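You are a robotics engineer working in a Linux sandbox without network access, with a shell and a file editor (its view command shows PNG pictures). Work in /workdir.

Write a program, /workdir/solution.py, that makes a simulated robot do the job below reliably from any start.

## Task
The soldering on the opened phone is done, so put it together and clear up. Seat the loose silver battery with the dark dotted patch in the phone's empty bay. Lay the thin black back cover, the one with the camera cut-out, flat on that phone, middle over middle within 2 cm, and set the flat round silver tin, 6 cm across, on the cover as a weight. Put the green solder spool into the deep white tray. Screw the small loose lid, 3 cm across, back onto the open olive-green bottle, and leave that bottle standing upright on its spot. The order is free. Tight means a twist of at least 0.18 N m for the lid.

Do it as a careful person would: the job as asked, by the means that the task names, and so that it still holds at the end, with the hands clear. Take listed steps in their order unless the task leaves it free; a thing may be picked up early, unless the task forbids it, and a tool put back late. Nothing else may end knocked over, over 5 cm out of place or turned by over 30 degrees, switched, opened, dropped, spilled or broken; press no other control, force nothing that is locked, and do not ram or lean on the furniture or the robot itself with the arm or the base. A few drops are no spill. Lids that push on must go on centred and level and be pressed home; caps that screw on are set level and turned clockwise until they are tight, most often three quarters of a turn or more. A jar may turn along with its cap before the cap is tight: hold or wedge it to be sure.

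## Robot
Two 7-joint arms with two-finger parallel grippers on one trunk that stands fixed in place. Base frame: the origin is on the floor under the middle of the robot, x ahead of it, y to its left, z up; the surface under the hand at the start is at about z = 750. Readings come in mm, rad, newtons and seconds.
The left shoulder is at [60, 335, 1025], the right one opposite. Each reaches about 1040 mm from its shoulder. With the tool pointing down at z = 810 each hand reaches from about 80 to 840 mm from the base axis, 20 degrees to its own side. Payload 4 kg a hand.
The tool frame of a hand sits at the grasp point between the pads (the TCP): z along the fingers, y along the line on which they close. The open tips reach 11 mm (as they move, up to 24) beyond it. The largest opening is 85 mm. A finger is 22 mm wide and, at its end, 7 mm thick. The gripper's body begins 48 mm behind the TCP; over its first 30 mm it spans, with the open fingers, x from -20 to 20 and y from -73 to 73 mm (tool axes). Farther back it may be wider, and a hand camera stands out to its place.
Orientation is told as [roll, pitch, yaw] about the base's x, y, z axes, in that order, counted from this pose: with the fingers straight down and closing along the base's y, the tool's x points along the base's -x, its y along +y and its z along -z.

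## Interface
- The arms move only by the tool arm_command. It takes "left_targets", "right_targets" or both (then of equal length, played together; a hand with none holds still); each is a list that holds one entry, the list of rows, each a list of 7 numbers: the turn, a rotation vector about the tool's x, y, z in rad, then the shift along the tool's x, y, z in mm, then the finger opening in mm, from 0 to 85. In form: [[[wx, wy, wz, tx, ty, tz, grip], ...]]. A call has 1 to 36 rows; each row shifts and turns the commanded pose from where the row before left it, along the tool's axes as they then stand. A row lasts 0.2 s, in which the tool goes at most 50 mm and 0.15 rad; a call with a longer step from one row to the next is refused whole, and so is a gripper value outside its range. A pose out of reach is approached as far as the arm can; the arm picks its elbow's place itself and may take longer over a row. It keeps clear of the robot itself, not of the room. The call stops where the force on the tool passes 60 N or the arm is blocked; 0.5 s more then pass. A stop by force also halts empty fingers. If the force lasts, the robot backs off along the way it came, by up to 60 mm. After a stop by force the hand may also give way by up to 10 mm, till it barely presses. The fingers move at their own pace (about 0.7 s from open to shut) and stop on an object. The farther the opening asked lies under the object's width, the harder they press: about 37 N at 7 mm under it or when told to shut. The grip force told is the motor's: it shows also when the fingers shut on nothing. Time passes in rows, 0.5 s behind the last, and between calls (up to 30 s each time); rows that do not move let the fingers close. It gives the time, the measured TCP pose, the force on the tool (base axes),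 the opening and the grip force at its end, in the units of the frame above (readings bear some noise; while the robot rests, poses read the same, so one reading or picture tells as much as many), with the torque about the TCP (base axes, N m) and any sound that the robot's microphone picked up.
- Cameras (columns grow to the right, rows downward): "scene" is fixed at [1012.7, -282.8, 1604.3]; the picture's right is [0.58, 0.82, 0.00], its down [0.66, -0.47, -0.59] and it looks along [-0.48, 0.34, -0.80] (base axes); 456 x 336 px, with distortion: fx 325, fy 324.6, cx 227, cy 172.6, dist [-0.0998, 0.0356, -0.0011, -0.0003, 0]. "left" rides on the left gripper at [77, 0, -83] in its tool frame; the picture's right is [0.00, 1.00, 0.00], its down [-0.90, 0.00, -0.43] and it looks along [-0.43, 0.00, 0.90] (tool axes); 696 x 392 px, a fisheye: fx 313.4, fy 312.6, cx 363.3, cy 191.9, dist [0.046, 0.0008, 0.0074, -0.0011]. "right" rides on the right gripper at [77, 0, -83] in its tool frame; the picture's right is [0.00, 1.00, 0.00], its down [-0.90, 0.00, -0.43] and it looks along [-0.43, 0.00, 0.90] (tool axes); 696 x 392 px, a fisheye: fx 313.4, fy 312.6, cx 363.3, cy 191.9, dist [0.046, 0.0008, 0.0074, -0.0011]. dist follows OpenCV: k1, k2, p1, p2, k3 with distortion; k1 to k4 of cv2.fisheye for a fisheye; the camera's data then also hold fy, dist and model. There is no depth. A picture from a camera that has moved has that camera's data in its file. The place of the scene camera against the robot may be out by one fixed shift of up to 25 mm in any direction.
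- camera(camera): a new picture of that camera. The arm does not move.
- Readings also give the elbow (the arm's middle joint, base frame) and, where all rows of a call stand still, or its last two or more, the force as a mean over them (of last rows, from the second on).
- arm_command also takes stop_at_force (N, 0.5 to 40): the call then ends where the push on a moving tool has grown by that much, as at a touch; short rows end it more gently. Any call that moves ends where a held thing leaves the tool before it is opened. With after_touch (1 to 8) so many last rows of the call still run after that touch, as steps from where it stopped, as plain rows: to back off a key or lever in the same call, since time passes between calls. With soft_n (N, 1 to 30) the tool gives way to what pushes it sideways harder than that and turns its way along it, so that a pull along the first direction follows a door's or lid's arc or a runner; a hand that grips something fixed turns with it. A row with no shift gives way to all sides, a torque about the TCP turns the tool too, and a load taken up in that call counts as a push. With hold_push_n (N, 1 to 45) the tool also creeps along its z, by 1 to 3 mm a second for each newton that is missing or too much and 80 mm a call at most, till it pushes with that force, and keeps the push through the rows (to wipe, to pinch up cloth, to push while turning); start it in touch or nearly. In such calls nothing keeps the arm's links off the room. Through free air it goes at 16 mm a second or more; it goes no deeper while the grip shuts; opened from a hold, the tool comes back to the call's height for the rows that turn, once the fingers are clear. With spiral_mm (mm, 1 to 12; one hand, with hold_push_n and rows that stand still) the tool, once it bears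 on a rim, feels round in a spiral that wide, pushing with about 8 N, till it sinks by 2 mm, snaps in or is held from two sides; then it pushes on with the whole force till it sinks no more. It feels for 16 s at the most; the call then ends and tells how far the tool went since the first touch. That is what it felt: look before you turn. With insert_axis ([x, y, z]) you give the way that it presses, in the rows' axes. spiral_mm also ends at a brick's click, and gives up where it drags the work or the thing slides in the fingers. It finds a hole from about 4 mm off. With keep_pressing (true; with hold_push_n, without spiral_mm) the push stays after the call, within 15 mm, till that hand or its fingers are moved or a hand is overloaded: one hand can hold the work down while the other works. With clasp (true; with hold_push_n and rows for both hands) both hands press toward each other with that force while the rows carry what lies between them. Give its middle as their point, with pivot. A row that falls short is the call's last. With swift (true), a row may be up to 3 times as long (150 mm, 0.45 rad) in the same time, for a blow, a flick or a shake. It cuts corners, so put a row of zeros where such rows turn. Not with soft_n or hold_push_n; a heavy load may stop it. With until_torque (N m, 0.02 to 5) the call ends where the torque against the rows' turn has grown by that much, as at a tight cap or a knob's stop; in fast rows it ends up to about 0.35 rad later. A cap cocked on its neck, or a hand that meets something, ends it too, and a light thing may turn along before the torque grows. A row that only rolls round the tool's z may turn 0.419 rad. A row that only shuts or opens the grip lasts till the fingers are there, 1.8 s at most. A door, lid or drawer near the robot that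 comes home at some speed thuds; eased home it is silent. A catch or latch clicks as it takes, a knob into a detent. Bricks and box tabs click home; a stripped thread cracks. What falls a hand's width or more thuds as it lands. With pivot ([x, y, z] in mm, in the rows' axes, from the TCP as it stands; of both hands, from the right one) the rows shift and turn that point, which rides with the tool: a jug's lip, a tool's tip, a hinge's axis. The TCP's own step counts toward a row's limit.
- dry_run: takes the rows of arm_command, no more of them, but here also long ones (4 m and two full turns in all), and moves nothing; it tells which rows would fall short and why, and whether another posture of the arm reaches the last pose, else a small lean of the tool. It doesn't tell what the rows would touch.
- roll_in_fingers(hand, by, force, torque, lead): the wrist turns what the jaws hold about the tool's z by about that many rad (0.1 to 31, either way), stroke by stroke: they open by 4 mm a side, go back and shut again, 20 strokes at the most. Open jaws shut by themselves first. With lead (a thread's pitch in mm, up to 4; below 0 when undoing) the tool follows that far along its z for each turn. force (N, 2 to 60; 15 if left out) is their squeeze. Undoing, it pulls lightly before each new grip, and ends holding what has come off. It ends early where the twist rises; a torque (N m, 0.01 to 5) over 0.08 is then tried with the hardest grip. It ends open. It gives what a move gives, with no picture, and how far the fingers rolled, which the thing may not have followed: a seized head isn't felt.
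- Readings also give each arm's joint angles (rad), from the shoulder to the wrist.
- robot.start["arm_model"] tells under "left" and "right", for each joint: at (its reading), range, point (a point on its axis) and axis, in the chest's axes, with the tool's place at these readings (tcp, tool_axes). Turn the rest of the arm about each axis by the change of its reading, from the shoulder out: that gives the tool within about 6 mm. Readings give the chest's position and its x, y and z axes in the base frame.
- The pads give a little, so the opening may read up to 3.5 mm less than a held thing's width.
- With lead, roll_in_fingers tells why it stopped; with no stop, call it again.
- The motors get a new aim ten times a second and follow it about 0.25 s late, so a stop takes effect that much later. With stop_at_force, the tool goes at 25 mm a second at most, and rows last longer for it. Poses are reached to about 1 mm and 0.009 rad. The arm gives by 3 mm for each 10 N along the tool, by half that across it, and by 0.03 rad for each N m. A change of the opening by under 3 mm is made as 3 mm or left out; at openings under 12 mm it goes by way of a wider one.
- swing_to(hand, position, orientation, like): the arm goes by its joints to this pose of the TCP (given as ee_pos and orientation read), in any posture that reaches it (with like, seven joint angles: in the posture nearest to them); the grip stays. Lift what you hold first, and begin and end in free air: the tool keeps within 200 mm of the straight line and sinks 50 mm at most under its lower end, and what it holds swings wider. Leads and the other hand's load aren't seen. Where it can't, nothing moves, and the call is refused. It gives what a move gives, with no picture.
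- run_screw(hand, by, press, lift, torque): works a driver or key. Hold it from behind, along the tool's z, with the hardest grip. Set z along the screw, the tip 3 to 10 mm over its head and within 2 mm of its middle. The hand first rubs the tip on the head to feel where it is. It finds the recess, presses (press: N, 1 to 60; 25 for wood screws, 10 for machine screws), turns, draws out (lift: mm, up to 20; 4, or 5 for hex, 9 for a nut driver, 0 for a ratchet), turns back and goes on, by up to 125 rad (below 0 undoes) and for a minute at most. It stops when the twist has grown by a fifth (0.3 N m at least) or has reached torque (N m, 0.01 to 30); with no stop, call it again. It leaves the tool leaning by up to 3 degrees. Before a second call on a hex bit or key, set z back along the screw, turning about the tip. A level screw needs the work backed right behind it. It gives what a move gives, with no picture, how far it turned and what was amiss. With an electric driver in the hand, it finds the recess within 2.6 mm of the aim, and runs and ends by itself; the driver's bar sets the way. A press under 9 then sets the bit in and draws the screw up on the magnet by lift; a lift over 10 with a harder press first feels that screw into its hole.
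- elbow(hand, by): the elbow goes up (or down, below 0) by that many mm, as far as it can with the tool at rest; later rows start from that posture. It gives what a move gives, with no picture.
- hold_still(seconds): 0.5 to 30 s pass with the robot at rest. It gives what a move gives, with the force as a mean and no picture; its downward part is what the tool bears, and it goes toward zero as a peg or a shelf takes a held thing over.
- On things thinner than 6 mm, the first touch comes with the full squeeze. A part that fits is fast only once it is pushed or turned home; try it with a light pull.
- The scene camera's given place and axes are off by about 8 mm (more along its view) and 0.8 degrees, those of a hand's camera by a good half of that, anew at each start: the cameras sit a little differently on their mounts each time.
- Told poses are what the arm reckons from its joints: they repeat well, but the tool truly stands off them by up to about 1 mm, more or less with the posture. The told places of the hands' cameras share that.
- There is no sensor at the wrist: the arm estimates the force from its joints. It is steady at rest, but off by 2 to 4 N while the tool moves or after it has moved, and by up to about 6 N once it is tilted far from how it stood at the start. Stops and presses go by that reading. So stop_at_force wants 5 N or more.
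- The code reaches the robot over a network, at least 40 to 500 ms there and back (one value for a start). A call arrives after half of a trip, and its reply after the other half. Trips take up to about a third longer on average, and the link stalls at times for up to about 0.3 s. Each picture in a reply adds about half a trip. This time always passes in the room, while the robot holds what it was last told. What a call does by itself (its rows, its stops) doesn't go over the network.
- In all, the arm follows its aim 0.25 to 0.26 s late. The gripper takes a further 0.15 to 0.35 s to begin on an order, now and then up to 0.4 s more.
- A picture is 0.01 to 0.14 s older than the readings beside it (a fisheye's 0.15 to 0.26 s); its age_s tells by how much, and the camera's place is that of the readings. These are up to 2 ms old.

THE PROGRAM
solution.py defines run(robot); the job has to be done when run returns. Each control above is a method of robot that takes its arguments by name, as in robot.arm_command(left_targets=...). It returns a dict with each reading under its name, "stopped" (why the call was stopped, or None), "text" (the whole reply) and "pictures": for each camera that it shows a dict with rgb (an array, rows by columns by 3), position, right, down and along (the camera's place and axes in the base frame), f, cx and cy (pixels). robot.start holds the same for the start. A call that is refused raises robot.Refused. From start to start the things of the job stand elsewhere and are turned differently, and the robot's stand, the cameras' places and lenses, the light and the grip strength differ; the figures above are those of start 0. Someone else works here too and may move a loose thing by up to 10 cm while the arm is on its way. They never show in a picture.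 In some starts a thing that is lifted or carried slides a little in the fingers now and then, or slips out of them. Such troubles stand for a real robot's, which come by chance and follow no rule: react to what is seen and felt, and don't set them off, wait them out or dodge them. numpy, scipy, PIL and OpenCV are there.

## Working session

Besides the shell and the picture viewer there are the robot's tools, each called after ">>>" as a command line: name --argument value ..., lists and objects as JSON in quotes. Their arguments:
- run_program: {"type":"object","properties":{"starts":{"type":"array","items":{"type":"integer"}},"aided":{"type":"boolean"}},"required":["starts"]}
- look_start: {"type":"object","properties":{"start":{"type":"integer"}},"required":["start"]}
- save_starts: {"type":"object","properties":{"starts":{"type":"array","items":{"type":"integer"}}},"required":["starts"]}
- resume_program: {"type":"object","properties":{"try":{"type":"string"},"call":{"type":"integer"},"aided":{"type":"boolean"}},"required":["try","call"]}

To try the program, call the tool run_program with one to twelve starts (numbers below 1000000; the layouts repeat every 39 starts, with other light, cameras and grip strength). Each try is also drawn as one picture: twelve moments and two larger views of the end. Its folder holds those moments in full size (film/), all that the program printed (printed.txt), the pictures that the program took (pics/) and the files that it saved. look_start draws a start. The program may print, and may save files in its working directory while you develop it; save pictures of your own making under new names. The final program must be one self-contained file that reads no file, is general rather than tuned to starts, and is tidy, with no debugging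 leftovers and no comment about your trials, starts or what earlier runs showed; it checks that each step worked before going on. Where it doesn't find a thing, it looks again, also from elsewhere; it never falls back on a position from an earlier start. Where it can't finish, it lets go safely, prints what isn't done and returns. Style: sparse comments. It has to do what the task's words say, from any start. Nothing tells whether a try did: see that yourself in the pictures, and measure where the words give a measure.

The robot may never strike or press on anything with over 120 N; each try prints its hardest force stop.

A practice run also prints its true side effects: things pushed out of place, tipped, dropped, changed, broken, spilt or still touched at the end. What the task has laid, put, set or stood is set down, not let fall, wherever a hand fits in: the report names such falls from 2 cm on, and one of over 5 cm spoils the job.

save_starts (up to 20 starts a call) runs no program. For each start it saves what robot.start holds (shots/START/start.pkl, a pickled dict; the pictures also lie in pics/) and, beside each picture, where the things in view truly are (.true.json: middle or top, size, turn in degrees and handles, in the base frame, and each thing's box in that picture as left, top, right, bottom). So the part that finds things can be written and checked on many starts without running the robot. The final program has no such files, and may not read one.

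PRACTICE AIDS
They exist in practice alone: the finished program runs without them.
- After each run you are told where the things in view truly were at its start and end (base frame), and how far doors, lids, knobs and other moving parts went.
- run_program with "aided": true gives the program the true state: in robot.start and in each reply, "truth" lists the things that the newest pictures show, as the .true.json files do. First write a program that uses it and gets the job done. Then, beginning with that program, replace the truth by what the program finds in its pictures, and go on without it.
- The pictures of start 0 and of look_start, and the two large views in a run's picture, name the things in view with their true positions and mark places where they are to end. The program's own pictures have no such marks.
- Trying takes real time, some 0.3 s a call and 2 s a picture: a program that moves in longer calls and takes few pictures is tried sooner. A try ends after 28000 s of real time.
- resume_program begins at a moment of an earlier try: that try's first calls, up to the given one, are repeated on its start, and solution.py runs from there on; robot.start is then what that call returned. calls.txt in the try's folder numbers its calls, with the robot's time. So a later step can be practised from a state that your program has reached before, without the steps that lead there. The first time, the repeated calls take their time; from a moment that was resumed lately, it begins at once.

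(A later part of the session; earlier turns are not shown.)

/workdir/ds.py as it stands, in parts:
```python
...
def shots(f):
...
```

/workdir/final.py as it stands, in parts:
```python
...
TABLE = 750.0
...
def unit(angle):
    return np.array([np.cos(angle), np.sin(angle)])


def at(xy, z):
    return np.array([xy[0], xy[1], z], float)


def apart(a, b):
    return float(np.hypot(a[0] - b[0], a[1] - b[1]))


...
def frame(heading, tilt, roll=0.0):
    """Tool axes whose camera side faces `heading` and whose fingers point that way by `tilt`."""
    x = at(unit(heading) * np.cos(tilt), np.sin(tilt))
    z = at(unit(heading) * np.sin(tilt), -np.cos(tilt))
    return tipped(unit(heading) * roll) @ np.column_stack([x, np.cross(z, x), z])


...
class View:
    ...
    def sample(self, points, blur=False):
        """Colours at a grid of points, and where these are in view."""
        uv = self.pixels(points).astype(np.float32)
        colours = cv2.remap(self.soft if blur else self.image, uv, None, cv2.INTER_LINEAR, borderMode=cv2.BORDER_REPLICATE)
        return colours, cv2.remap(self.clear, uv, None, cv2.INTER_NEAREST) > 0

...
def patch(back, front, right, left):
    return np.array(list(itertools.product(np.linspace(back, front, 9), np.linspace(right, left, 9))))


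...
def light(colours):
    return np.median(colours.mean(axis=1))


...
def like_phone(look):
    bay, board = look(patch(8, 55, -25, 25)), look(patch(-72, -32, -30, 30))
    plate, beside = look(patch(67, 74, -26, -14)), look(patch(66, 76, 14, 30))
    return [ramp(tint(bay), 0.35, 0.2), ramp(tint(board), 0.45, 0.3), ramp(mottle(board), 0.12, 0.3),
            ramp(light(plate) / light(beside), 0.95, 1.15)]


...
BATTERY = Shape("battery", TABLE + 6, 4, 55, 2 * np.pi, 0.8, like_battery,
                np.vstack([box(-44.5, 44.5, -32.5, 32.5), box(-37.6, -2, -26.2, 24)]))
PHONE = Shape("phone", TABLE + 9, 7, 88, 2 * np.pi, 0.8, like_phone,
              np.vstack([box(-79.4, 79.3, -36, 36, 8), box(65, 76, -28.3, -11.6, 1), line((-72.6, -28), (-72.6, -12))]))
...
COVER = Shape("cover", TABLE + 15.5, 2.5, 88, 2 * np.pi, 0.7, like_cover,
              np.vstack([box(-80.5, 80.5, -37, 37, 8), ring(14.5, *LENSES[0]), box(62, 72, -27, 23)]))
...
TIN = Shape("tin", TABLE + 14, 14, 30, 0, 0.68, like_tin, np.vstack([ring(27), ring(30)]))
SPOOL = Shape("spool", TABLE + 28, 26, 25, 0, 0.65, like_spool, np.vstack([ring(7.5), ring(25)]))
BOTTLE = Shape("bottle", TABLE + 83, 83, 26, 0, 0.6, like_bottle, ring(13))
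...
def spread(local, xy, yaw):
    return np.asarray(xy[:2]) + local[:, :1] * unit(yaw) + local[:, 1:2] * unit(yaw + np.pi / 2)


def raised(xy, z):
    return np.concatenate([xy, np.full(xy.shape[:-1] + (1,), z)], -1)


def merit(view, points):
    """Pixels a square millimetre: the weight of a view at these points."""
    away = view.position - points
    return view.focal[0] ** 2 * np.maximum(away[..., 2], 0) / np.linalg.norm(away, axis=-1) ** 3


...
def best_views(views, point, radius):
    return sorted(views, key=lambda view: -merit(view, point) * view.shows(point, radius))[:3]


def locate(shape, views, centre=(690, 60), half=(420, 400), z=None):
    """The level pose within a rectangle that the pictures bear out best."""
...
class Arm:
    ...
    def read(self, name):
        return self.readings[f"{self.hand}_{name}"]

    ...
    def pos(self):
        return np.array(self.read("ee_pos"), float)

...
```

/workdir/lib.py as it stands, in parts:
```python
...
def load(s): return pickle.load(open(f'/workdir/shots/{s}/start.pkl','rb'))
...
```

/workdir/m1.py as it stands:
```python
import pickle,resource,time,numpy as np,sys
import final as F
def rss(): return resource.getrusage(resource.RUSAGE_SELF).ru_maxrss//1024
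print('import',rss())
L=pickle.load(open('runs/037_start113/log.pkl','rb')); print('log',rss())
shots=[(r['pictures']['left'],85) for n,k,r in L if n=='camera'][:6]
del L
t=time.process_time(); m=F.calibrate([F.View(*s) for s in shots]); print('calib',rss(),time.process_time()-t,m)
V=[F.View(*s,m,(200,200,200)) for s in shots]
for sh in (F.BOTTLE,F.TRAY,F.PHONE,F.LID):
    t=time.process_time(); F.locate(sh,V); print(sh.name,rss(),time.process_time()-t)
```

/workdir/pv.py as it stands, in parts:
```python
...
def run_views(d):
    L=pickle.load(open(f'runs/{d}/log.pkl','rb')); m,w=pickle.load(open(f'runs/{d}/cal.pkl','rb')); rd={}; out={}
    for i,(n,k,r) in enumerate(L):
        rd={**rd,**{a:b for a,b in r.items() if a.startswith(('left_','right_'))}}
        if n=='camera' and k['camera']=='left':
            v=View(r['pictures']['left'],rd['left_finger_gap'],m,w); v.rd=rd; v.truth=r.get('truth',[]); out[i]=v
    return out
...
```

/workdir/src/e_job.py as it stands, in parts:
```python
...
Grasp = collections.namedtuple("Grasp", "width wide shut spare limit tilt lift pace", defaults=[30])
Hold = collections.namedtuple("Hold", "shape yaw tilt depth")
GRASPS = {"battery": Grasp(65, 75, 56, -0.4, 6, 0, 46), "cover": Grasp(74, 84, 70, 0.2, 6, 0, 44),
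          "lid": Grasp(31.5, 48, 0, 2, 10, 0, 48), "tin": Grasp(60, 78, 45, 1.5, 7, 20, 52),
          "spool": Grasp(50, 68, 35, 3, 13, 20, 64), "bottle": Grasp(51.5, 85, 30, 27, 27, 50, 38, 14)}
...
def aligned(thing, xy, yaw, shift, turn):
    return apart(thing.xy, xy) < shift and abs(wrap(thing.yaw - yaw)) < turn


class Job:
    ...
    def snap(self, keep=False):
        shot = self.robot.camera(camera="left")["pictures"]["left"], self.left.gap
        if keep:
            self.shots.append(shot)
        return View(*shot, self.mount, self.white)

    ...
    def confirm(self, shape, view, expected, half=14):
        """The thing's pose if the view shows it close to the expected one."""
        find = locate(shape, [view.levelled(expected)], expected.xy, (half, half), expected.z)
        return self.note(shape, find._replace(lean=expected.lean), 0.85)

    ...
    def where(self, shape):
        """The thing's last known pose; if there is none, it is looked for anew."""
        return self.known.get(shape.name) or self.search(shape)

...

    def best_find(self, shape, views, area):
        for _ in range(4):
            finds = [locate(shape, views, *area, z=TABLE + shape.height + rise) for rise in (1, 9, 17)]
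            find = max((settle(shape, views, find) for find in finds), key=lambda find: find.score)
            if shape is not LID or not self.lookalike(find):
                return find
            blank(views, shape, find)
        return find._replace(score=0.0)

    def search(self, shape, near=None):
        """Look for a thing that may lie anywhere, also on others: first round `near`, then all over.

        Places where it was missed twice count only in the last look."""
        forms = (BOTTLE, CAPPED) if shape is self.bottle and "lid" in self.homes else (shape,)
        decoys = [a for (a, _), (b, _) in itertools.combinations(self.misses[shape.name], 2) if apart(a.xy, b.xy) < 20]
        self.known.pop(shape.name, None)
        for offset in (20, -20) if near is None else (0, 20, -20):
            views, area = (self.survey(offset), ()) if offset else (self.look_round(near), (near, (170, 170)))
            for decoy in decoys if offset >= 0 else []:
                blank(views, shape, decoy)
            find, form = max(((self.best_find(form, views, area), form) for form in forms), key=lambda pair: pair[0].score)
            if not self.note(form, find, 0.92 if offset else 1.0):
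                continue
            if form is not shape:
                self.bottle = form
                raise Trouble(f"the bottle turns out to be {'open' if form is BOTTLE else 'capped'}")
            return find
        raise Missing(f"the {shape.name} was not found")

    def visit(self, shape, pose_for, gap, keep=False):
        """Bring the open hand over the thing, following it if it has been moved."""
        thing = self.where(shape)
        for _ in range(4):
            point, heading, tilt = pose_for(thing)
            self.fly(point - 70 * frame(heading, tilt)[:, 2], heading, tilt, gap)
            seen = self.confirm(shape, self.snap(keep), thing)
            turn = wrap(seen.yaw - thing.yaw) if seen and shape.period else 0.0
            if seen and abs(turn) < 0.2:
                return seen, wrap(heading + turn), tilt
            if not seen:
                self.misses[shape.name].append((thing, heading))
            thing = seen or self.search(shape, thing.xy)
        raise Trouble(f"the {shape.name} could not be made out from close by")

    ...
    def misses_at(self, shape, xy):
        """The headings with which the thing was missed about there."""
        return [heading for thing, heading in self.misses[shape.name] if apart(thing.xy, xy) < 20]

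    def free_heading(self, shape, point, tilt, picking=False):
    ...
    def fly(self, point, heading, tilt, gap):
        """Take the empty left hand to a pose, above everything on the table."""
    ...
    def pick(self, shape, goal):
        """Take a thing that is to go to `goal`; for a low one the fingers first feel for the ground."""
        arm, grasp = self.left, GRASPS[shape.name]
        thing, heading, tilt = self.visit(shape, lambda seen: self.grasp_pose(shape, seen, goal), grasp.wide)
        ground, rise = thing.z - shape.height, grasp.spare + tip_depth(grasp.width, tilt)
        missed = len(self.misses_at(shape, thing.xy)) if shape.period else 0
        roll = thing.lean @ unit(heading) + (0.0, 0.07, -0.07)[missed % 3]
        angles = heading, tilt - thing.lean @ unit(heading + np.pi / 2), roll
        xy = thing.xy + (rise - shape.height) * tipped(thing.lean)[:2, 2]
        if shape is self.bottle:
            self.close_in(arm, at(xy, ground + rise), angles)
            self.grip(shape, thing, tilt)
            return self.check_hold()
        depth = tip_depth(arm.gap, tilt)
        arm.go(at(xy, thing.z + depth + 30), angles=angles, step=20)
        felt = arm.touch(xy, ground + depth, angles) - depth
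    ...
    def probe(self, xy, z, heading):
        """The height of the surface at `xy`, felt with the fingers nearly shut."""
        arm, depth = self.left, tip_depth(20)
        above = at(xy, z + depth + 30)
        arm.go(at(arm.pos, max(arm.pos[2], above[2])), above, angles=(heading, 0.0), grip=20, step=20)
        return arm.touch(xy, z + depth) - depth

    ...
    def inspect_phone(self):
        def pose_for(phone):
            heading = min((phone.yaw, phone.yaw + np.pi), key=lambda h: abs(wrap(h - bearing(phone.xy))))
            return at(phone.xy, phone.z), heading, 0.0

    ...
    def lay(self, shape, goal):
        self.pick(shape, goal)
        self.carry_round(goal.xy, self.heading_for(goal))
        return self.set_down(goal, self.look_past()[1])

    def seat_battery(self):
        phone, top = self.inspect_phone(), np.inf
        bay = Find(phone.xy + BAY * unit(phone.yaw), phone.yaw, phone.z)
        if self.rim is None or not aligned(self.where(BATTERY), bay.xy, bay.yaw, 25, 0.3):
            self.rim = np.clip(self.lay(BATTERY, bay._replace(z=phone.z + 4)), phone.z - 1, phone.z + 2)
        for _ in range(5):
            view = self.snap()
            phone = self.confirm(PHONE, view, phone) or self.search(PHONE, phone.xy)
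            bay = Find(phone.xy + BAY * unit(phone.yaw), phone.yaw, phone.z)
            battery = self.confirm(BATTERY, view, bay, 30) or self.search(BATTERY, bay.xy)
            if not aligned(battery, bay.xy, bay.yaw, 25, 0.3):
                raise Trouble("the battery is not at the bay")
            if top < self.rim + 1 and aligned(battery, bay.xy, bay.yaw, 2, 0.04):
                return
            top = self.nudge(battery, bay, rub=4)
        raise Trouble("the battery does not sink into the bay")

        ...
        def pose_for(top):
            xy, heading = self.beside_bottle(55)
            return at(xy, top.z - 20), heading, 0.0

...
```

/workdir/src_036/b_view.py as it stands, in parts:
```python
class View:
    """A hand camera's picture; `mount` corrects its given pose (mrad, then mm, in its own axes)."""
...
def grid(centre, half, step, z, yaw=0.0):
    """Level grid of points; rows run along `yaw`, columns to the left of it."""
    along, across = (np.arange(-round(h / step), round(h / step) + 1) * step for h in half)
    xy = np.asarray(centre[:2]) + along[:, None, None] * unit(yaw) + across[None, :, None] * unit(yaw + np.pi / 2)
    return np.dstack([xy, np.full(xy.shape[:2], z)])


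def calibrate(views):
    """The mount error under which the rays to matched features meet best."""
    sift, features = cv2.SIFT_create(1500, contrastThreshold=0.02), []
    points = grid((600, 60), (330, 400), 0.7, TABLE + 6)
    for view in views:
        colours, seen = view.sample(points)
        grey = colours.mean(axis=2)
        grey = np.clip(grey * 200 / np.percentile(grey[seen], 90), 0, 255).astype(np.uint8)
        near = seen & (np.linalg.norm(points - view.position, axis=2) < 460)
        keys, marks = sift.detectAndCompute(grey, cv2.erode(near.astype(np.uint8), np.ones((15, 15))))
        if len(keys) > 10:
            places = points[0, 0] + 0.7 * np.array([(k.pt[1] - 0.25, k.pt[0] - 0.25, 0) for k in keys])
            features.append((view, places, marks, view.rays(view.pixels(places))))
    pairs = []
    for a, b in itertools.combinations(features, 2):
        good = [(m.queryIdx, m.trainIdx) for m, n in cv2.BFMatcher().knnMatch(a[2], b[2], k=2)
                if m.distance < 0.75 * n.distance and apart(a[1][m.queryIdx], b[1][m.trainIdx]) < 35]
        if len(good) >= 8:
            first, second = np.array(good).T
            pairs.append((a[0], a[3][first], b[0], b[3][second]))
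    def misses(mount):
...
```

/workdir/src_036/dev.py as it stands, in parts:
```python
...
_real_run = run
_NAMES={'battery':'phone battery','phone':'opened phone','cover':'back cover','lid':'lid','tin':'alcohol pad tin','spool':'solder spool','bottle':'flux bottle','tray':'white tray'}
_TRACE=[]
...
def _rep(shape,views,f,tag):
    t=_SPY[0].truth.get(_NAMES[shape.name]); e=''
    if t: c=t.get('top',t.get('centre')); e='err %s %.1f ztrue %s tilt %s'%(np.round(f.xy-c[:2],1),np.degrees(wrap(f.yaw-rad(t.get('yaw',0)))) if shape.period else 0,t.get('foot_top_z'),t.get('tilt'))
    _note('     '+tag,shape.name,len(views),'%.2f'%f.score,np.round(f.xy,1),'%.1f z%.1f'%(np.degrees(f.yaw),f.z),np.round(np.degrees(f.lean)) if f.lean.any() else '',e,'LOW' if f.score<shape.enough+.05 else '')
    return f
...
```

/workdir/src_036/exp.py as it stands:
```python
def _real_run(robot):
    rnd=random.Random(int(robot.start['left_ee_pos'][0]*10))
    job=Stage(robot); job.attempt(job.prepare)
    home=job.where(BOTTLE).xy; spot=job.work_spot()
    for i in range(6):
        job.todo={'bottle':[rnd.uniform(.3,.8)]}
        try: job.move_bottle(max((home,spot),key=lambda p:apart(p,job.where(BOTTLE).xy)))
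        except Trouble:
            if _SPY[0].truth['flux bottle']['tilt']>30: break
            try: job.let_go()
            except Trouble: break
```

```bash
cd /workdir && sed -n 141,190p runs/037_start108/trace.txt | grep -v "go<fly" | cut -c1-170; echo; sed -n 100,232p runs/037_start112/trace.txt | grep -v "go<fly" | cut -c1-170
```

```text
!!!!! let_go the fingers did not get round the battery
102 t202 l set_grip<let_go<let_go [598.5, 346.0, 925.7] F [0.1, 0.0, 0.6] g 85.1 q    
105   pic ['visit', 'inspect_phone']
     LOC phone 1 0.98 [424.7  11.5] -89.7 z761.7  err [ 0.7 -1.5] 0.3 ztrue [752.0, 760.0] tilt 0 
109   pic ['visit', 'pick']
     LOC battery 1 0.96 [625.3 252.8] 88.1 z758.5  err [2.3 0.8] 0.1 ztrue [752.0, 756.0] tilt 0 
110 t217 l go<pick<lay [624.7, 252.7, 803.6] F [2.0, -2.0, -0.4] g 74.9 q    
111 t221 l touch<pick<lay [626.8, 252.7, 770.2] F [0.5, 0.8, 1.4] g 75.2 q  stopped in row 16 (left hand): the force on the tool changed by as muc  
112 t222 l go<pick<lay [623.6, 252.7, 771.2] F [1.0, 0.8, 0.0] g 74.9 q    
113 t224 l set_grip<grip<pick [627.5, 252.6, 776.0] F [4.4, 1.0, 3.1] g 56.3 q    
114 t226 l set_grip<pick<lay [627.6, 252.6, 776.3] F [1.8, 1.5, -1.2] g 75.2 q    
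115 t227 l go<draw_back<pick [635.2, 253.7, 845.2] F [2.3, 0.3, 0.1] g 75.2 q    
116 t229 l go<draw_back<pick [634.1, 253.5, 844.0] F [1.6, 0.1, -0.1] g 85.1 q    
120   pic ['look_round', 'search']
123   pic ['look_round', 'search']
     LOC battery 2 0.44 [638.3 105.8] -87.9 z755.0  err [  18.3 -146.2] -175.9 ztrue [752.0, 756.0] tilt 0 LOW
     LOC battery 2 0.45 [636.5 110. ] -89.6 z763.0  err [  16.5 -142. ] -177.6 ztrue [752.0, 756.0] tilt 0 LOW
     LOC battery 2 0.38 [634.9 113.6] -90.0 z771.0  err [  14.9 -138.4] -178.0 ztrue [752.0, 756.0] tilt 0 LOW
     SET battery 2 0.44 [641.1 105.2] -89.0 z758.1 [-13.  17.] err [  21.1 -146.8] -177.0 ztrue [752.0, 756.0] tilt 0 LOW
     SET battery 2 0.43 [635.6 113.2] -94.1 z767.1 [-3. 11.] err [  15.6 -138.8] 177.9 ztrue [752.0, 756.0] tilt 0 LOW
     SET battery 2 0.41 [634.3 114.1] -96.4 z769.6 [-1. 13.] err [  14.3 -137.9] 175.6 ztrue [752.0, 756.0] tilt 0 LOW
126   pic ['survey', 'search']
129   pic ['survey', 'search']
132   pic ['survey', 'search']
135   pic ['survey', 'search']
138   pic ['survey', 'search']
141   pic ['survey', 'search']
     LOC battery 6 0.73 [1000.4 -203.6] 90.0 z755.0  err [ 380.4 -455.6] 2.0 ztrue [752.0, 756.0] tilt 0 LOW

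73 t151 l set_grip<grip<pick [546.6, 209.8, 770.0] F [-1.7, 0.1, 2.2] g 64.8 q    
74 t153 l go<carry<carry_round [546.4, 209.1, 814.5] F [-1.7, 0.1, -1.4] g 64.8 q    
75 t160 l go<carry<carry_round [423.5, 183.2, 814.3] F [-2.6, 0.2, -1.3] g 64.8 q    
76 t160 l go<carry<carry_round [423.6, 183.2, 814.4] F [-2.6, 0.2, -1.3] g 64.8 q    
77 t163 l go<carry<carry_round [422.9, -55.5, 814.2] F [-1.3, 0.0, -0.5] g 54.0 q  stopped in row 10 (left hand): the held thing left the tool; the comma  
!!!!! let_go the left arm did not get there (stopped in row 10 (left hand): the held thing left the tool; the commanded pose is now the measured one)
78 t164 l set_grip<let_go<let_go [422.9, -55.5, 813.9] F [-1.3, 0.2, -0.6] g 74.9 q    
79 t166 l go<draw_back<let_go [422.9, -55.1, 883.9] F [-0.5, -0.9, -1.8] g 74.9 q    
80 t168 l go<draw_back<let_go [422.9, -55.2, 883.9] F [-0.6, -1.1, -1.9] g 84.8 q    
84   pic ['look_round', 'search']
87   pic ['look_round', 'search']
     LOC battery 2 0.94 [415.1 -55. ] -91.0 z755.0  err [0.1 0. ] -0.0 ztrue [755.0, 765.0] tilt 5 
     LOC battery 2 0.96 [415.1 -55.4] -91.0 z763.0  err [ 0.1 -0.4] -0.0 ztrue [755.0, 765.0] tilt 5 
     LOC battery 2 0.84 [415.7 -54.8] -91.6 z771.0  err [0.7 0.2] -0.6 ztrue [755.0, 765.0] tilt 5 LOW
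     SET battery 2 0.98 [415.  -55.2] -91.1 z760.4 [1. 5.] err [-0.  -0.2] -0.1 ztrue [755.0, 765.0] tilt 5 
     SET battery 2 0.98 [415.  -55.2] -91.1 z760.5 [1. 5.] err [-0.  -0.2] -0.1 ztrue [755.0, 765.0] tilt 5 
     SET battery 2 0.98 [415.  -55.3] -91.1 z760.5 [2. 5.] err [-0.  -0.3] -0.1 ztrue [755.0, 765.0] tilt 5 
90   pic ['visit', 'inspect_phone']
     LOC phone 1 0.91 [423.8 -36.4] -89.9 z759.0  err [-0.2  0.6] 0.1 ztrue [752.0, 760.0] tilt 0 
94   pic ['visit', 'pick']
     LOC battery 1 0.98 [415.2 -55. ] -91.0 z760.4  err [ 0.2 -0. ] -0.0 ztrue [755.0, 765.0] tilt 5 
95 t192 l go<pick<lay [416.6, -55.9, 805.0] F [-1.5, -1.0, -0.9] g 74.9 q    
96 t195 l touch<pick<lay [417.5, -55.7, 777.1] F [-3.4, 1.3, 1.3] g 75.2 q  stopped in row 12 (left hand): the force on the tool changed by as muc  
97 t196 l go<touch<pick [417.3, -55.8, 780.3] F [-2.1, -0.5, -1.2] g 74.9 q    
98 t198 l touch<pick<lay [416.0, -56.0, 778.0] F [-2.0, 0.7, -0.4] g 75.2 q  stopped in row 5 (left hand): the force on the tool changed by as much  
99 t199 l go<draw_back<pick [421.6, -56.9, 846.6] F [-1.8, -1.1, -1.4] g 74.9 q    
100 t201 l go<draw_back<pick [421.7, -56.4, 845.6] F [-2.7, -1.1, -1.2] g 84.8 q    
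101 t202 l go<probe<<lambda> [363.5, -53.9, 814.0] F [-0.4, -0.6, -1.7] g 20.0 q    
102 t206 l touch<probe<<lambda> [363.5, -54.1, 782.9] F [-1.5, -1.1, 0.3] g 20.0 q  stopped in row 14 (left hand): the force on the tool changed by as muc  
103 t208 l go<probe<<lambda> [467.4, -55.3, 812.2] F [-1.4, -0.1, -1.9] g 20.0 q    
104 t212 l touch<probe<<lambda> [466.4, -55.4, 778.8] F [-2.4, 0.2, -0.6] g 20.0 q  stopped in row 17 (left hand): the force on the tool changed by as muc  
108 t217 l go<probe<nudge [415.4, -55.1, 814.0] F [-2.2, -0.1, -0.8] g 20.0 q    
109 t220 l touch<probe<nudge [415.4, -54.2, 787.3] F [-1.7, -0.6, 0.2] g 20.0 q  stopped in row 12 (left hand): the force on the tool changed by as muc  
110 t224 l go<nudge<make_room [436.1, -55.4, 783.5] F [-0.3, 0.1, -1.3] g 20.0 q    
111 t225 l go<probe<nudge [436.2, -56.0, 812.6] F [-3.1, -0.3, -1.3] g 20.0 q    
112 t229 l touch<probe<nudge [436.5, -56.2, 783.4] F [-2.0, -0.8, 0.1] g 20.0 q  stopped in row 13 (left hand): the force on the tool changed by as muc  
113 t230 l go<draw_back<nudge [436.1, -56.0, 852.9] F [-0.8, 0.6, -1.6] g 20.0 q    
114 t232 l go<draw_back<nudge [435.2, -55.6, 853.2] F [-2.2, -0.3, -1.4] g 84.8 q    
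118   pic ['look_round', 'search']
121   pic ['look_round', 'search']
     LOC battery 2 0.98 [424.  -55.8] -89.6 z755.0  err [-0.   0.2] 0.4 ztrue [755.0, 759.0] tilt 0 
     LOC battery 2 0.95 [423.8 -56.4] -89.8 z763.0  err [-0.2 -0.4] 0.2 ztrue [755.0, 759.0] tilt 0 
     LOC battery 2 0.83 [424.  -55.6] -90.4 z771.0  err [-0.   0.4] -0.4 ztrue [755.0, 759.0] tilt 0 LOW
     SET battery 2 0.98 [423.7 -56.1] -90.0 z758.0  err [-0.3 -0.1] -0.0 ztrue [755.0, 759.0] tilt 0 
     SET battery 2 0.98 [423.7 -56.1] -90.1 z758.1  err [-0.3 -0.1] -0.1 ztrue [755.0, 759.0] tilt 0 
     SET battery 2 0.82 [423.2 -55.4] -89.1 z769.5 [6. 0.] err [-0.8  0.6] 0.9 ztrue [755.0, 759.0] tilt 0 LOW
!!!!! let_go the fingers did not get round the battery
122 t246 l set_grip<let_go<let_go [450.8, 34.5, 925.4] F [-2.6, -0.4, -0.4] g 84.8 q    
125   pic ['visit', 'inspect_phone']
     LOC phone 1 0.98 [423.6 -36.8] -89.8 z759.0  err [-0.4  0.2] 0.2 ztrue [752.0, 760.0] tilt 0 
127   pic ['visit', 'pick']
     LOC battery 1 0.99 [423.9 -55.7] -89.8 z758.0  err [-0.1  0.3] 0.2 ztrue [755.0, 759.0] tilt 0 
128 t254 l go<pick<lay [423.7, -55.1, 801.9] F [-2.9, -1.6, -1.4] g 74.9 q    
129 t256 l touch<pick<lay [424.0, -55.1, 776.4] F [-1.4, -0.7, 0.8] g 74.9 q  stopped in row 10 (left hand): the force on the tool changed by as muc  
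130 t257 l go<touch<pick [423.5, -54.9, 779.8] F [-2.4, -1.0, -1.1] g 74.9 q    
131 t259 l touch<pick<lay [423.8, -55.2, 776.9] F [-1.2, -0.8, -0.7] g 74.9 q  stopped in row 4 (left hand): the force on the tool changed by as much  
132 t261 l go<draw_back<pick [418.2, -55.5, 846.1] F [-2.7, 0.2, -1.7] g 74.9 q    
133 t263 l go<draw_back<pick [417.3, -55.6, 844.8] F [-1.6, -0.8, -1.4] g 84.8 q    
134 t265 l go<probe<<lambda> [474.4, -55.9, 812.4] F [-3.2, 0.5, -2.9] g 20.3 q    
135 t268 l touch<probe<<lambda> [474.9, -56.6, 784.1] F [-1.4, 0.4, 0.6] g 20.3 q  stopped in row 12 (left hand): the force on the tool changed by as muc  
136 t270 l go<probe<<lambda> [371.7, -56.1, 811.6] F [-2.4, -0.5, -0.9] g 20.3 q    
137 t274 l touch<probe<<lambda> [371.9, -55.9, 783.7] F [-3.5, -0.1, 1.5] g 20.3 q  stopped in row 12 (left hand): the force on the tool changed by as muc  
141 t279 l go<probe<nudge [423.9, -56.4, 811.3] F [-1.7, 0.7, -2.1] g 20.3 q    
142 t282 l touch<probe<nudge [423.7, -56.0, 783.3] F [-1.7, 0.0, -0.1] g 20.3 q  stopped in row 12 (left hand): the force on the tool changed by as muc  
143 t285 l go<nudge<make_room [407.3, -56.1, 783.2] F [1.5, -1.1, 5.4] g 20.9 q    
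144 t287 l go<probe<nudge [399.1, -55.6, 806.2] F [-1.3, -0.1, -1.1] g 20.3 q    
145 t290 l touch<probe<nudge [403.8, -55.0, 783.8] F [-1.6, -0.5, 1.2] g 20.3 q  stopped in row 11 (left hand): the force on the tool changed by as muc  
146 t290 l go<touch<probe [403.8, -54.8, 786.8] F [-2.5, -0.6, -0.9] g 20.3 q    
147 t292 l touch<probe<nudge [402.8, -56.0, 784.0] F [-2.9, -1.0, -0.6] g 20.3 q  stopped in row 6 (left hand): the force on the tool changed by as much  
148 t294 l go<draw_back<nudge [403.3, -56.1, 853.4] F [-1.8, -1.6, -1.1] g 20.3 q    
149 t296 l go<draw_back<nudge [403.3, -56.3, 853.1] F [-2.0, -1.0, -1.5] g 85.1 q    
153   pic ['look_round', 'search']
156   pic ['look_round', 'search']
     LOC battery 2 0.10 [430.7  10.3] 0.4 z755.0  err [ 7.7 66.3] 90.4 ztrue [755.0, 759.0] tilt 0 LOW
     LOC battery 2 0.25 [314.9  -5.5] -179.4 z763.0  err [-108.1   50.5] -89.4 ztrue [755.0, 759.0] tilt 0 LOW
     LOC battery 2 0.27 [312.1  -5.3] 179.4 z771.0  err [-110.9   50.7] -90.6 ztrue [755.0, 759.0] tilt 0 LOW
     SET battery 2 0.04 [431.9  14.2] 1.6 z764.0 [-18.   0.] err [ 8.9 70.2] 91.6 ztrue [755.0, 759.0] tilt 0 LOW
     SET battery 2 0.24 [314.7  -5.4] -181.2 z762.8 [ 6. 10.] err [-108.3   50.6] -91.2 ztrue [755.0, 759.0] tilt 0 LOW
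     SET battery 2 0.27 [313.4  -6.1] 179.2 z775.8 [2. 1.] err [-109.6   49.9] -90.8 ztrue [755.0, 759.0] tilt 0 LOW
159   pic ['survey', 'search']
162   pic ['survey', 'search']
165   pic ['survey', 'search']
168   pic ['survey', 'search']
171   pic ['survey', 'search']
174   pic ['survey', 'search']
     LOC battery 6 0.72 [ 996.4 -247. ] 90.0 z755.0  err [ 573.4 -191. ] -180.0 ztrue [755.0, 759.0] tilt 0 LOW
     LOC battery 6 0.73 [ 989.8 -239.4] 89.8 z763.0  err [ 566.8 -183.4] 179.8 ztrue [755.0, 759.0] tilt 0 LOW
     LOC battery 6 0.72 [ 983.2 -231.8] 90.0 z771.0  err [ 560.2 -175.8] -180.0 ztrue [755.0, 759.0] tilt 0 LOW
     SET battery 6 0.73 [ 994.6 -245.4] 89.1 z757.1  err [ 571.6 -189.4] 179.1 ztrue [755.0, 759.0] tilt 0 LOW
     SET battery 6 0.74 [ 989.9 -239.6] 89.5 z762.5  err [ 566.9 -183.6] 179.5 ztrue [755.0, 759.0] tilt 0 LOW
     SET battery 6 0.74 [ 983.3 -231.9] 89.8 z769.8  err [ 560.3 -175.9] 179.8 ztrue [755.0, 759.0] tilt 0 LOW
!!!!! let_go the fingers did not get round the battery
```

```bash
cd /workdir && sed -n 20,31p runs/037_start108/trace.txt | cut -c1-150; for d in runs/037_*; do echo $d $(grep -m8 LOC $d/trace.txt 2>/dev/null| awk '{printf "%s:%s ", $2,$4}'); done; cat pv.py; cat t15.py | head -30
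```

```text
19 t36 l go<fly<survey [516.5, 91.1, 934.4] F [0.3, -0.5, 0.9] g 85.1 q    
20   pic ['survey', 'prepare']
     LOC bottle 6 0.81 [734.7 264.8] 0.0 z833.0  err [ 1.7 -1.2] 0.0 ztrue [750.0, 833.0] tilt 0 
     LOC tray 6 0.84 [763.4 -51.4] 93.8 z782.0  err [0.4 2.6] 179.8 ztrue None tilt None 
     LOC spool 6 0.97 [490.5 289.3] 0.0 z778.0  err [1.5 0.3] 0.0 ztrue [752.0, 778.0] tilt 0 
     LOC phone 6 0.58 [424.4  11.4] -89.8 z759.0  err [ 0.4 -1.6] 0.2 ztrue [752.0, 760.0] tilt 0 LOW
     LOC battery 6 0.91 [626.  251.2] 88.8 z756.0  err [ 2.  -0.8] 0.8 ztrue [752.0, 756.0] tilt 0 
     LOC cover 6 0.88 [551.8 102.2] -85.1 z765.5  err [ 1.8 -0.8] -0.1 ztrue [763.0, 767.0] tilt 0 
     LOC tin 6 0.91 [874.3 277.3] 0.0 z764.0  err [ 4.3 -0.7] 0.0 ztrue [750.0, 765.0] tilt 0 
     LOC lid 6 0.97 [410.1 148.1] 0.0 z762.5  err [ 0.1 -1.9] 0.0 ztrue [752.0, 763.0] tilt 0 
===== stow_spool
21 t53 l go<fly<visit [472.8, 272.6, 895.4] F [1.4, -0.7, 0.9] g 68.5 q    
runs/037_start101 bottle:0.93 tray:0.94 spool:0.96 phone:0.89 battery:0.91 cover:0.89 tin:0.89 lid:0.97
runs/037_start102 bottle:0.96 tray:0.89 spool:0.98 phone:0.96 battery:0.95 cover:0.90 tin:0.82 lid:0.97
runs/037_start103 bottle:0.97 tray:0.80 spool:0.98 phone:0.95 battery:0.97 cover:0.90 tin:0.79 lid:0.97
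runs/037_start104 bottle:0.95 tray:0.89 spool:0.95 phone:0.94 battery:0.96 cover:0.88 tin:0.91 lid:0.97
runs/037_start106 bottle:0.95 tray:0.79 spool:0.98 phone:0.93 battery:0.98 cover:0.88 tin:0.91 lid:0.96
runs/037_start108 bottle:0.81 tray:0.84 spool:0.97 phone:0.58 battery:0.91 cover:0.88 tin:0.91 lid:0.97
runs/037_start109 bottle:0.96 tray:0.92 spool:0.99 phone:0.91 battery:0.94 cover:0.91 tin:0.90 lid:0.99
runs/037_start110 bottle:0.97 tray:0.87 spool:0.98 phone:0.93 battery:0.97 cover:0.91 tin:0.86 lid:0.97
runs/037_start111 bottle:0.92 tray:0.91 spool:0.99 phone:0.92 battery:0.97 cover:0.89 tin:0.90 lid:0.97
runs/037_start112 bottle:0.90 tray:0.93 spool:0.97 phone:0.94 battery:0.97 cover:0.90 tin:0.92 lid:0.97
runs/037_start113 bottle:0.95 tray:0.93 spool:0.98 phone:0.59 battery:0.97 cover:0.90 tin:0.86 lid:0.97
runs/037_start114
import sys,pickle
from ds import *
def run_views(d):
    L=pickle.load(open(f'runs/{d}/log.pkl','rb')); m,w=pickle.load(open(f'runs/{d}/cal.pkl','rb')); rd={}; out={}
    for i,(n,k,r) in enumerate(L):
        rd={**rd,**{a:b for a,b in r.items() if a.startswith(('left_','right_'))}}
        if n=='camera' and k['camera']=='left':
            v=View(r['pictures']['left'],rd['left_finger_gap'],m,w); v.rd=rd; v.truth=r.get('truth',[]); out[i]=v
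    return out
if __name__=='__main__':
    ims=[]
    for a in sys.argv[1:]:
        d,ids=a.split(':'); V=run_views(d)
        for i in ids.split(','): ims.append(u8(V[int(i)].image*200))
    sheet(ims,2,'v/a.png')
from pv import *
ims=[]
for d in ('030_start26','030_start28','030_start31'):
    V=run_views(d); out=[]
    for i,v in V.items():
        c=[t for t in v.truth if t['name']=='back cover']
        if not c: continue
        c=c[0]; p=spread(np.array([[-55.,-19]]),c['centre'],rad(c['yaw']))[0]
        if c['centre'][2]<770 and v.shows(at(p,763),16)>0.9: out.append((round(locate(LID,[v],p,(6,6),c['centre'][2]+2).score,2),i,c['centre'],c['yaw'],c['tilt']))
    out.sort(reverse=True); print(d,out[:2],out[-3:]); ims+=[u8(V[o[1]].image*200) for o in out[:2]]
sheet(ims,2,'v/a.png')
```

```bash
cd /workdir && cat ds.py | head -20; cat > t17.py <<'E'
from pv import *
for d in ('037_start108','037_start113'):
    V=run_views(d); vs=list(V.values())[:6]
    f=locate(PHONE,vs); print(d,f)
    for view in best_views(vs,at(f.xy,f.z),88):
        def look(local, drop=0.0):
            colours, seen = view.sample(raised(spread(local, f.xy, f.yaw), f.z - drop)[None])
            return colours[seen] if seen.mean() > 0.3 else np.full((1, 3), np.nan)
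        print(vs.index(view),np.round(like_phone(look),2),round(merit(view,at(f.xy,f.z))**2,2), light(look(patch(67, 74, -26, -14))),light(look(patch(66, 76, 14, 30))))
E
python t17.py; python pv.py 037_start108:8,5
```

```text
import pickle,glob,os,sys,time
import numpy as np,cv2
from lib import sheet
_src=''.join(open('/workdir/src/'+f).read() for f in ('a_head.py','b_view.py','c_find.py') if os.path.exists('/workdir/src/'+f))
exec(compile(_src,'parts','exec'))
def shots(f):
    out=[];rd={};T={}
    for n,k,r in pickle.load(open(f,'rb')):
        rd={**rd,**{a:b for a,b in r.items() if a.startswith(('left_','right_'))}}
        for t in r.get('truth',[]):
            if t['name']=='lid' and t['centre'][0]>900: continue
            if t['name']=='white tray' and 'top' not in t: t={**t,'top':t['centre']}
            T={**T,t['name']:t}
        if n=='camera' and k['camera']=='left': out.append((r['pictures']['left'],rd,T))
    return [(p,r,{**T,**t}) for p,r,t in out]
RUNS=[f for f in sorted(glob.glob('/workdir/runs/01[56]*/log.pkl')) if '015_start9' not in f and 'start17' not in f]
def mount_of(f,S):
    c=f[:-7]+'mount2.npy'
    if not os.path.exists(c): np.save(c,calibrate([View(p,r['left_finger_gap']) for p,r,T in S]))
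    return np.load(c)
037_start108 Find(xy=array([424.6,  11.6]), yaw=np.float64(-1.5627307617250406), z=759.0, score=0.5923534198526414, lean=array([0., 0.]))
1 [1. 1. 1. 1.] 1.19 1.2508131 0.41617092
5 [1. 1. 1. 0.] 0.65 0.18453085 0.45130405
0 [nan nan nan nan] 0.4 nan nan
037_start113 Find(xy=array([425.2,  14.2]), yaw=np.float64(-1.5604580344523136), z=759.0, score=0.5892391291282073, lean=array([0., 0.]))
1 [1. 1. 1. 1.] 1.07 1.2825818 0.43656054
5 [1. 1. 1. 0.] 0.61 0.19122933 0.45289513
0 [nan nan nan nan] 0.41 nan nan
```

View /workdir/v/a.png

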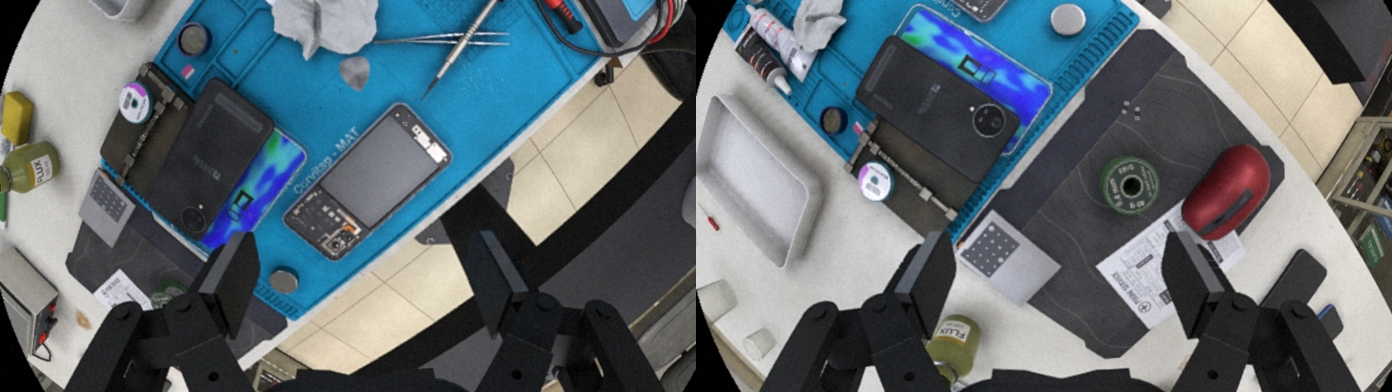

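```bash
cd /workdir && python - <<'E'
p='src/e_job.py'; s=open(p).read()
def rep(a,b):
    global s
    assert s.count(a)==1,(s.count(a),a)
    s=s.replace(a,b)
rep('''Hold = collections.namedtuple("Hold", "shape yaw tilt depth")
''','''Hold = collections.namedtuple("Hold", "shape yaw tilt depth")
Miss = collections.namedtuple("Miss", "thing heading doubt")
''')
rep('''    def best_find(self, shape, views, area):
        for _ in range(4):
''','''    def best_find(self, shape, views, area):
        if shape.name in ("phone", "tray", "bottle"):
            return locate(shape, views, *area)
        for _ in range(4):
''')
rep('''        """Look for a thing that may lie anywhere, also on others: first round `near`, then all over.

        Places where it was missed twice count only in the last look."""
''','''        """Look for a thing that may lie anywhere, also on others: first round `near`, then all over.

        Places that have twice been cause for doubt count only in the last look."""
''')
rep('''        decoys = [a for (a, _), (b, _) in itertools.combinations(self.misses[shape.name], 2) if apart(a.xy, b.xy) < 20]
''','''        doubts = [miss.thing for miss in self.misses[shape.name] if miss.doubt]
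        decoys = [a for a, b in itertools.combinations(doubts, 2) if apart(a.xy, b.xy) < 20]
''')
rep('''            point, heading, tilt = pose_for(thing)
            self.fly(point - 70 * frame(heading, tilt)[:, 2], heading, tilt, gap)
            seen = self.confirm(shape, self.snap(keep), thing)
''','''            (point, heading, tilt), seen = pose_for(thing), None
            with contextlib.suppress(Trouble, self.robot.Refused):
                self.fly(point - 70 * frame(heading, tilt)[:, 2], heading, tilt, gap)
                seen = self.confirm(shape, self.snap(keep), thing)
''')
rep('''                self.misses[shape.name].append((thing, heading))
            thing = seen''','''                self.misses[shape.name].append(Miss(thing, heading, True))
            thing = seen''')
rep('''        return [heading for thing, heading in self.misses[shape.name] if apart(thing.xy, xy) < 20]
''','''        return [miss.heading for miss in self.misses[shape.name] if apart(miss.thing.xy, xy) < 20]
''')
rep('''        roll = thing.lean @ unit(heading) + (0.0, 0.07, -0.07)[missed % 3]
''','''        slant = thing.lean @ unit(heading)
        roll = slant * (abs(slant) > 0.1) + np.copysign(0.07, slant) * (0, 1, -1)[missed % 3]
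''')
rep('''        self.misses[shape.name].append((thing, heading))
        if shape.period and''','''        self.misses[shape.name].append(Miss(thing, heading, not shape.period))
        if shape.period and''')
rep('''        if self.rim is None or not aligned(self.where(BATTERY), bay.xy, bay.yaw, 25, 0.3):
            self.rim = np.clip(self.lay(BATTERY, bay._replace(z=phone.z + 4)), phone.z - 1, phone.z + 2)
        for _ in range(5):
''','''        if not aligned(self.where(BATTERY), bay.xy, bay.yaw, 25, 0.3):
            self.rim = np.clip(self.lay(BATTERY, bay._replace(z=phone.z + 4)), phone.z - 1, phone.z + 2)
        elif self.rim is None:
            self.rim = self.probe(phone.xy - 72 * unit(phone.yaw), phone.z, self.left.heading)
            phone = self.inspect_phone()
        for _ in range(5):
''')
open(p,'w').write(s)
E
cat > t18.py <<'E'
from pv import *
import resource
src=open('src/b_view.py').read()
body=src[src.index('def calibrate'):]
def make(step):
    g=dict(globals()); exec(body.replace('0.7,',f'{step},').replace('0.7 *',f'{step} *'),g); return g['calibrate']
N={'phone battery':BATTERY,'opened phone':PHONE,'solder spool':SPOOL,'alcohol pad tin':TIN,'flux bottle':BOTTLE,'back cover':COVER}
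res={}
ds=sorted(glob.glob('runs/037*/log.pkl'))+sorted(glob.glob('runs/02[6-9]*/log.pkl'))[:14]
for f in ds:
    S=shots(f); m0,w=pickle.load(open(f[:-7]+'cal.pkl','rb'))
    if len(S)<20: continue
    row=[]
    for step in (0.7,0.85,1.0):
        m=make(step)([View(p,r['left_finger_gap']) for p,r,T in S[:6]]); errs=[]
        for p,r,T in S[6:]:
            v=View(p,r['left_finger_gap'],m,w); pos=np.array(r['left_ee_pos'])
            for n,sh in N.items():
                t=T.get(n)
                if t and 'foot_top_z' in t and apart(t['centre'],pos)<70 and 50<pos[2]-t['centre'][2]<110 and abs(t['foot_top_z'][1]-sh.top)<2:
                    fd=locate(sh,[v],t['centre'][:2],(8,8))
                    if fd.score>.8: errs.append(apart(fd.xy,t['centre']))
        row.append((round(np.mean(errs),2),round(np.max(errs),1))); res.setdefault(step,[]).extend(errs)
    print(f[5:-8],[tuple(map(float,x)) for x in row],flush=True)
for k,v in res.items(): print(k,len(v),np.mean(v),np.percentile(v,95),np.max(v))
E
timeout 560 python t18.py
```

```text
037_start101 [(1.13, 3.1), (1.06, 2.9), (1.06, 2.9)]
037_start102 [(1.8, 6.0), (1.79, 6.0), (1.78, 5.8)]
037_start103 [(1.63, 3.1), (1.63, 3.0), (1.63, 3.1)]
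037_start104 [(1.06, 2.0), (1.1, 2.2), (1.1, 2.2)]
037_start106 [(1.47, 2.6), (1.51, 2.7), (1.49, 2.7)]
037_start108 [(1.53, 3.3), (1.69, 3.3), (1.76, 3.0)]
037_start109 [(1.93, 3.0), (1.92, 3.2), (1.97, 3.2)]
037_start110 [(1.24, 2.7), (1.41, 2.8), (1.28, 2.7)]
037_start111 [(1.95, 3.7), (1.93, 3.9), (1.96, 3.5)]
037_start112 [(1.02, 4.0), (0.66, 1.3), (0.89, 4.0)]
037_start113 [(1.46, 4.3), (1.47, 4.5), (1.39, 4.7)]
026_start29 [(1.83, 3.3), (1.81, 3.3), (1.84, 3.3)]
026_start4 [(3.51, 7.4), (3.42, 7.2), (3.51, 7.2)]
026_start6 [(1.45, 1.7), (1.4, 1.7), (1.42, 1.8)]
026_start7 [(2.15, 3.0), (2.05, 2.7), (2.06, 2.7)]
026_start8 [(1.25, 3.0), (1.18, 2.8), (1.21, 2.8)]
026_start9 [(1.28, 3.0), (1.29, 3.0), (1.33, 2.9)]
027_start10 [(1.61, 3.9), (1.75, 3.7), (1.69, 3.5)]
027_start11 [(1.66, 3.0), (1.62, 2.8), (1.67, 3.0)]
027_start12 [(2.07, 3.6), (2.21, 3.8), (2.49, 3.6)]
027_start13 [(1.93, 3.5), (2.1, 3.9), (2.06, 3.9)]
027_start14 [(1.6, 3.0), (1.63, 3.0), (1.63, 3.0)]
027_start15 [(1.58, 2.4), (1.55, 2.4), (1.68, 2.8)]
027_start6 [(1.45, 2.1), (1.6, 2.1), (1.56, 2.1)]
027_start7 [(1.67, 2.7), (1.6, 2.7), (1.67, 2.6)]
0.7 453 1.6397081087022582 3.0459757608873534 7.443117626371392
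0.85 453 1.6344199440451748 2.9610642670135037 7.224956747275423
1.0 450 1.667492416902811 3.08144959361124 7.244308110509978
```

```bash
cd /workdir && python - <<'E'
p='src/b_view.py'; s=open(p).read()
s=s.replace("points = grid((600, 60), (330, 400), 0.7, TABLE + 6)","points = grid((600, 60), (330, 400), 1.0, TABLE + 6)")
s=s.replace("places = points[0, 0] + 0.7 * np.array(","places = points[0, 0] + np.array(")
open(p,'w').write(s)
E
sh mk.sh; python m1.py | grep calib; (for i in $(seq 1 500); do echo $(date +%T) $(free -m | awk '/Mem/{print $3,$7}') $(ps -eo rss,comm | grep -c python); sleep 2; done > /tmp/mem.txt 2>&1 &) ; sleep 3; cat /tmp/mem.txt
```

```text
1289 ../final.py
calib 285 1.3384147290000001 [ -1.63922396  -7.512294     0.86166062   0.79283078   1.16001507
19:31:01 420 3563 1
19:31:03 407 3577 1
```

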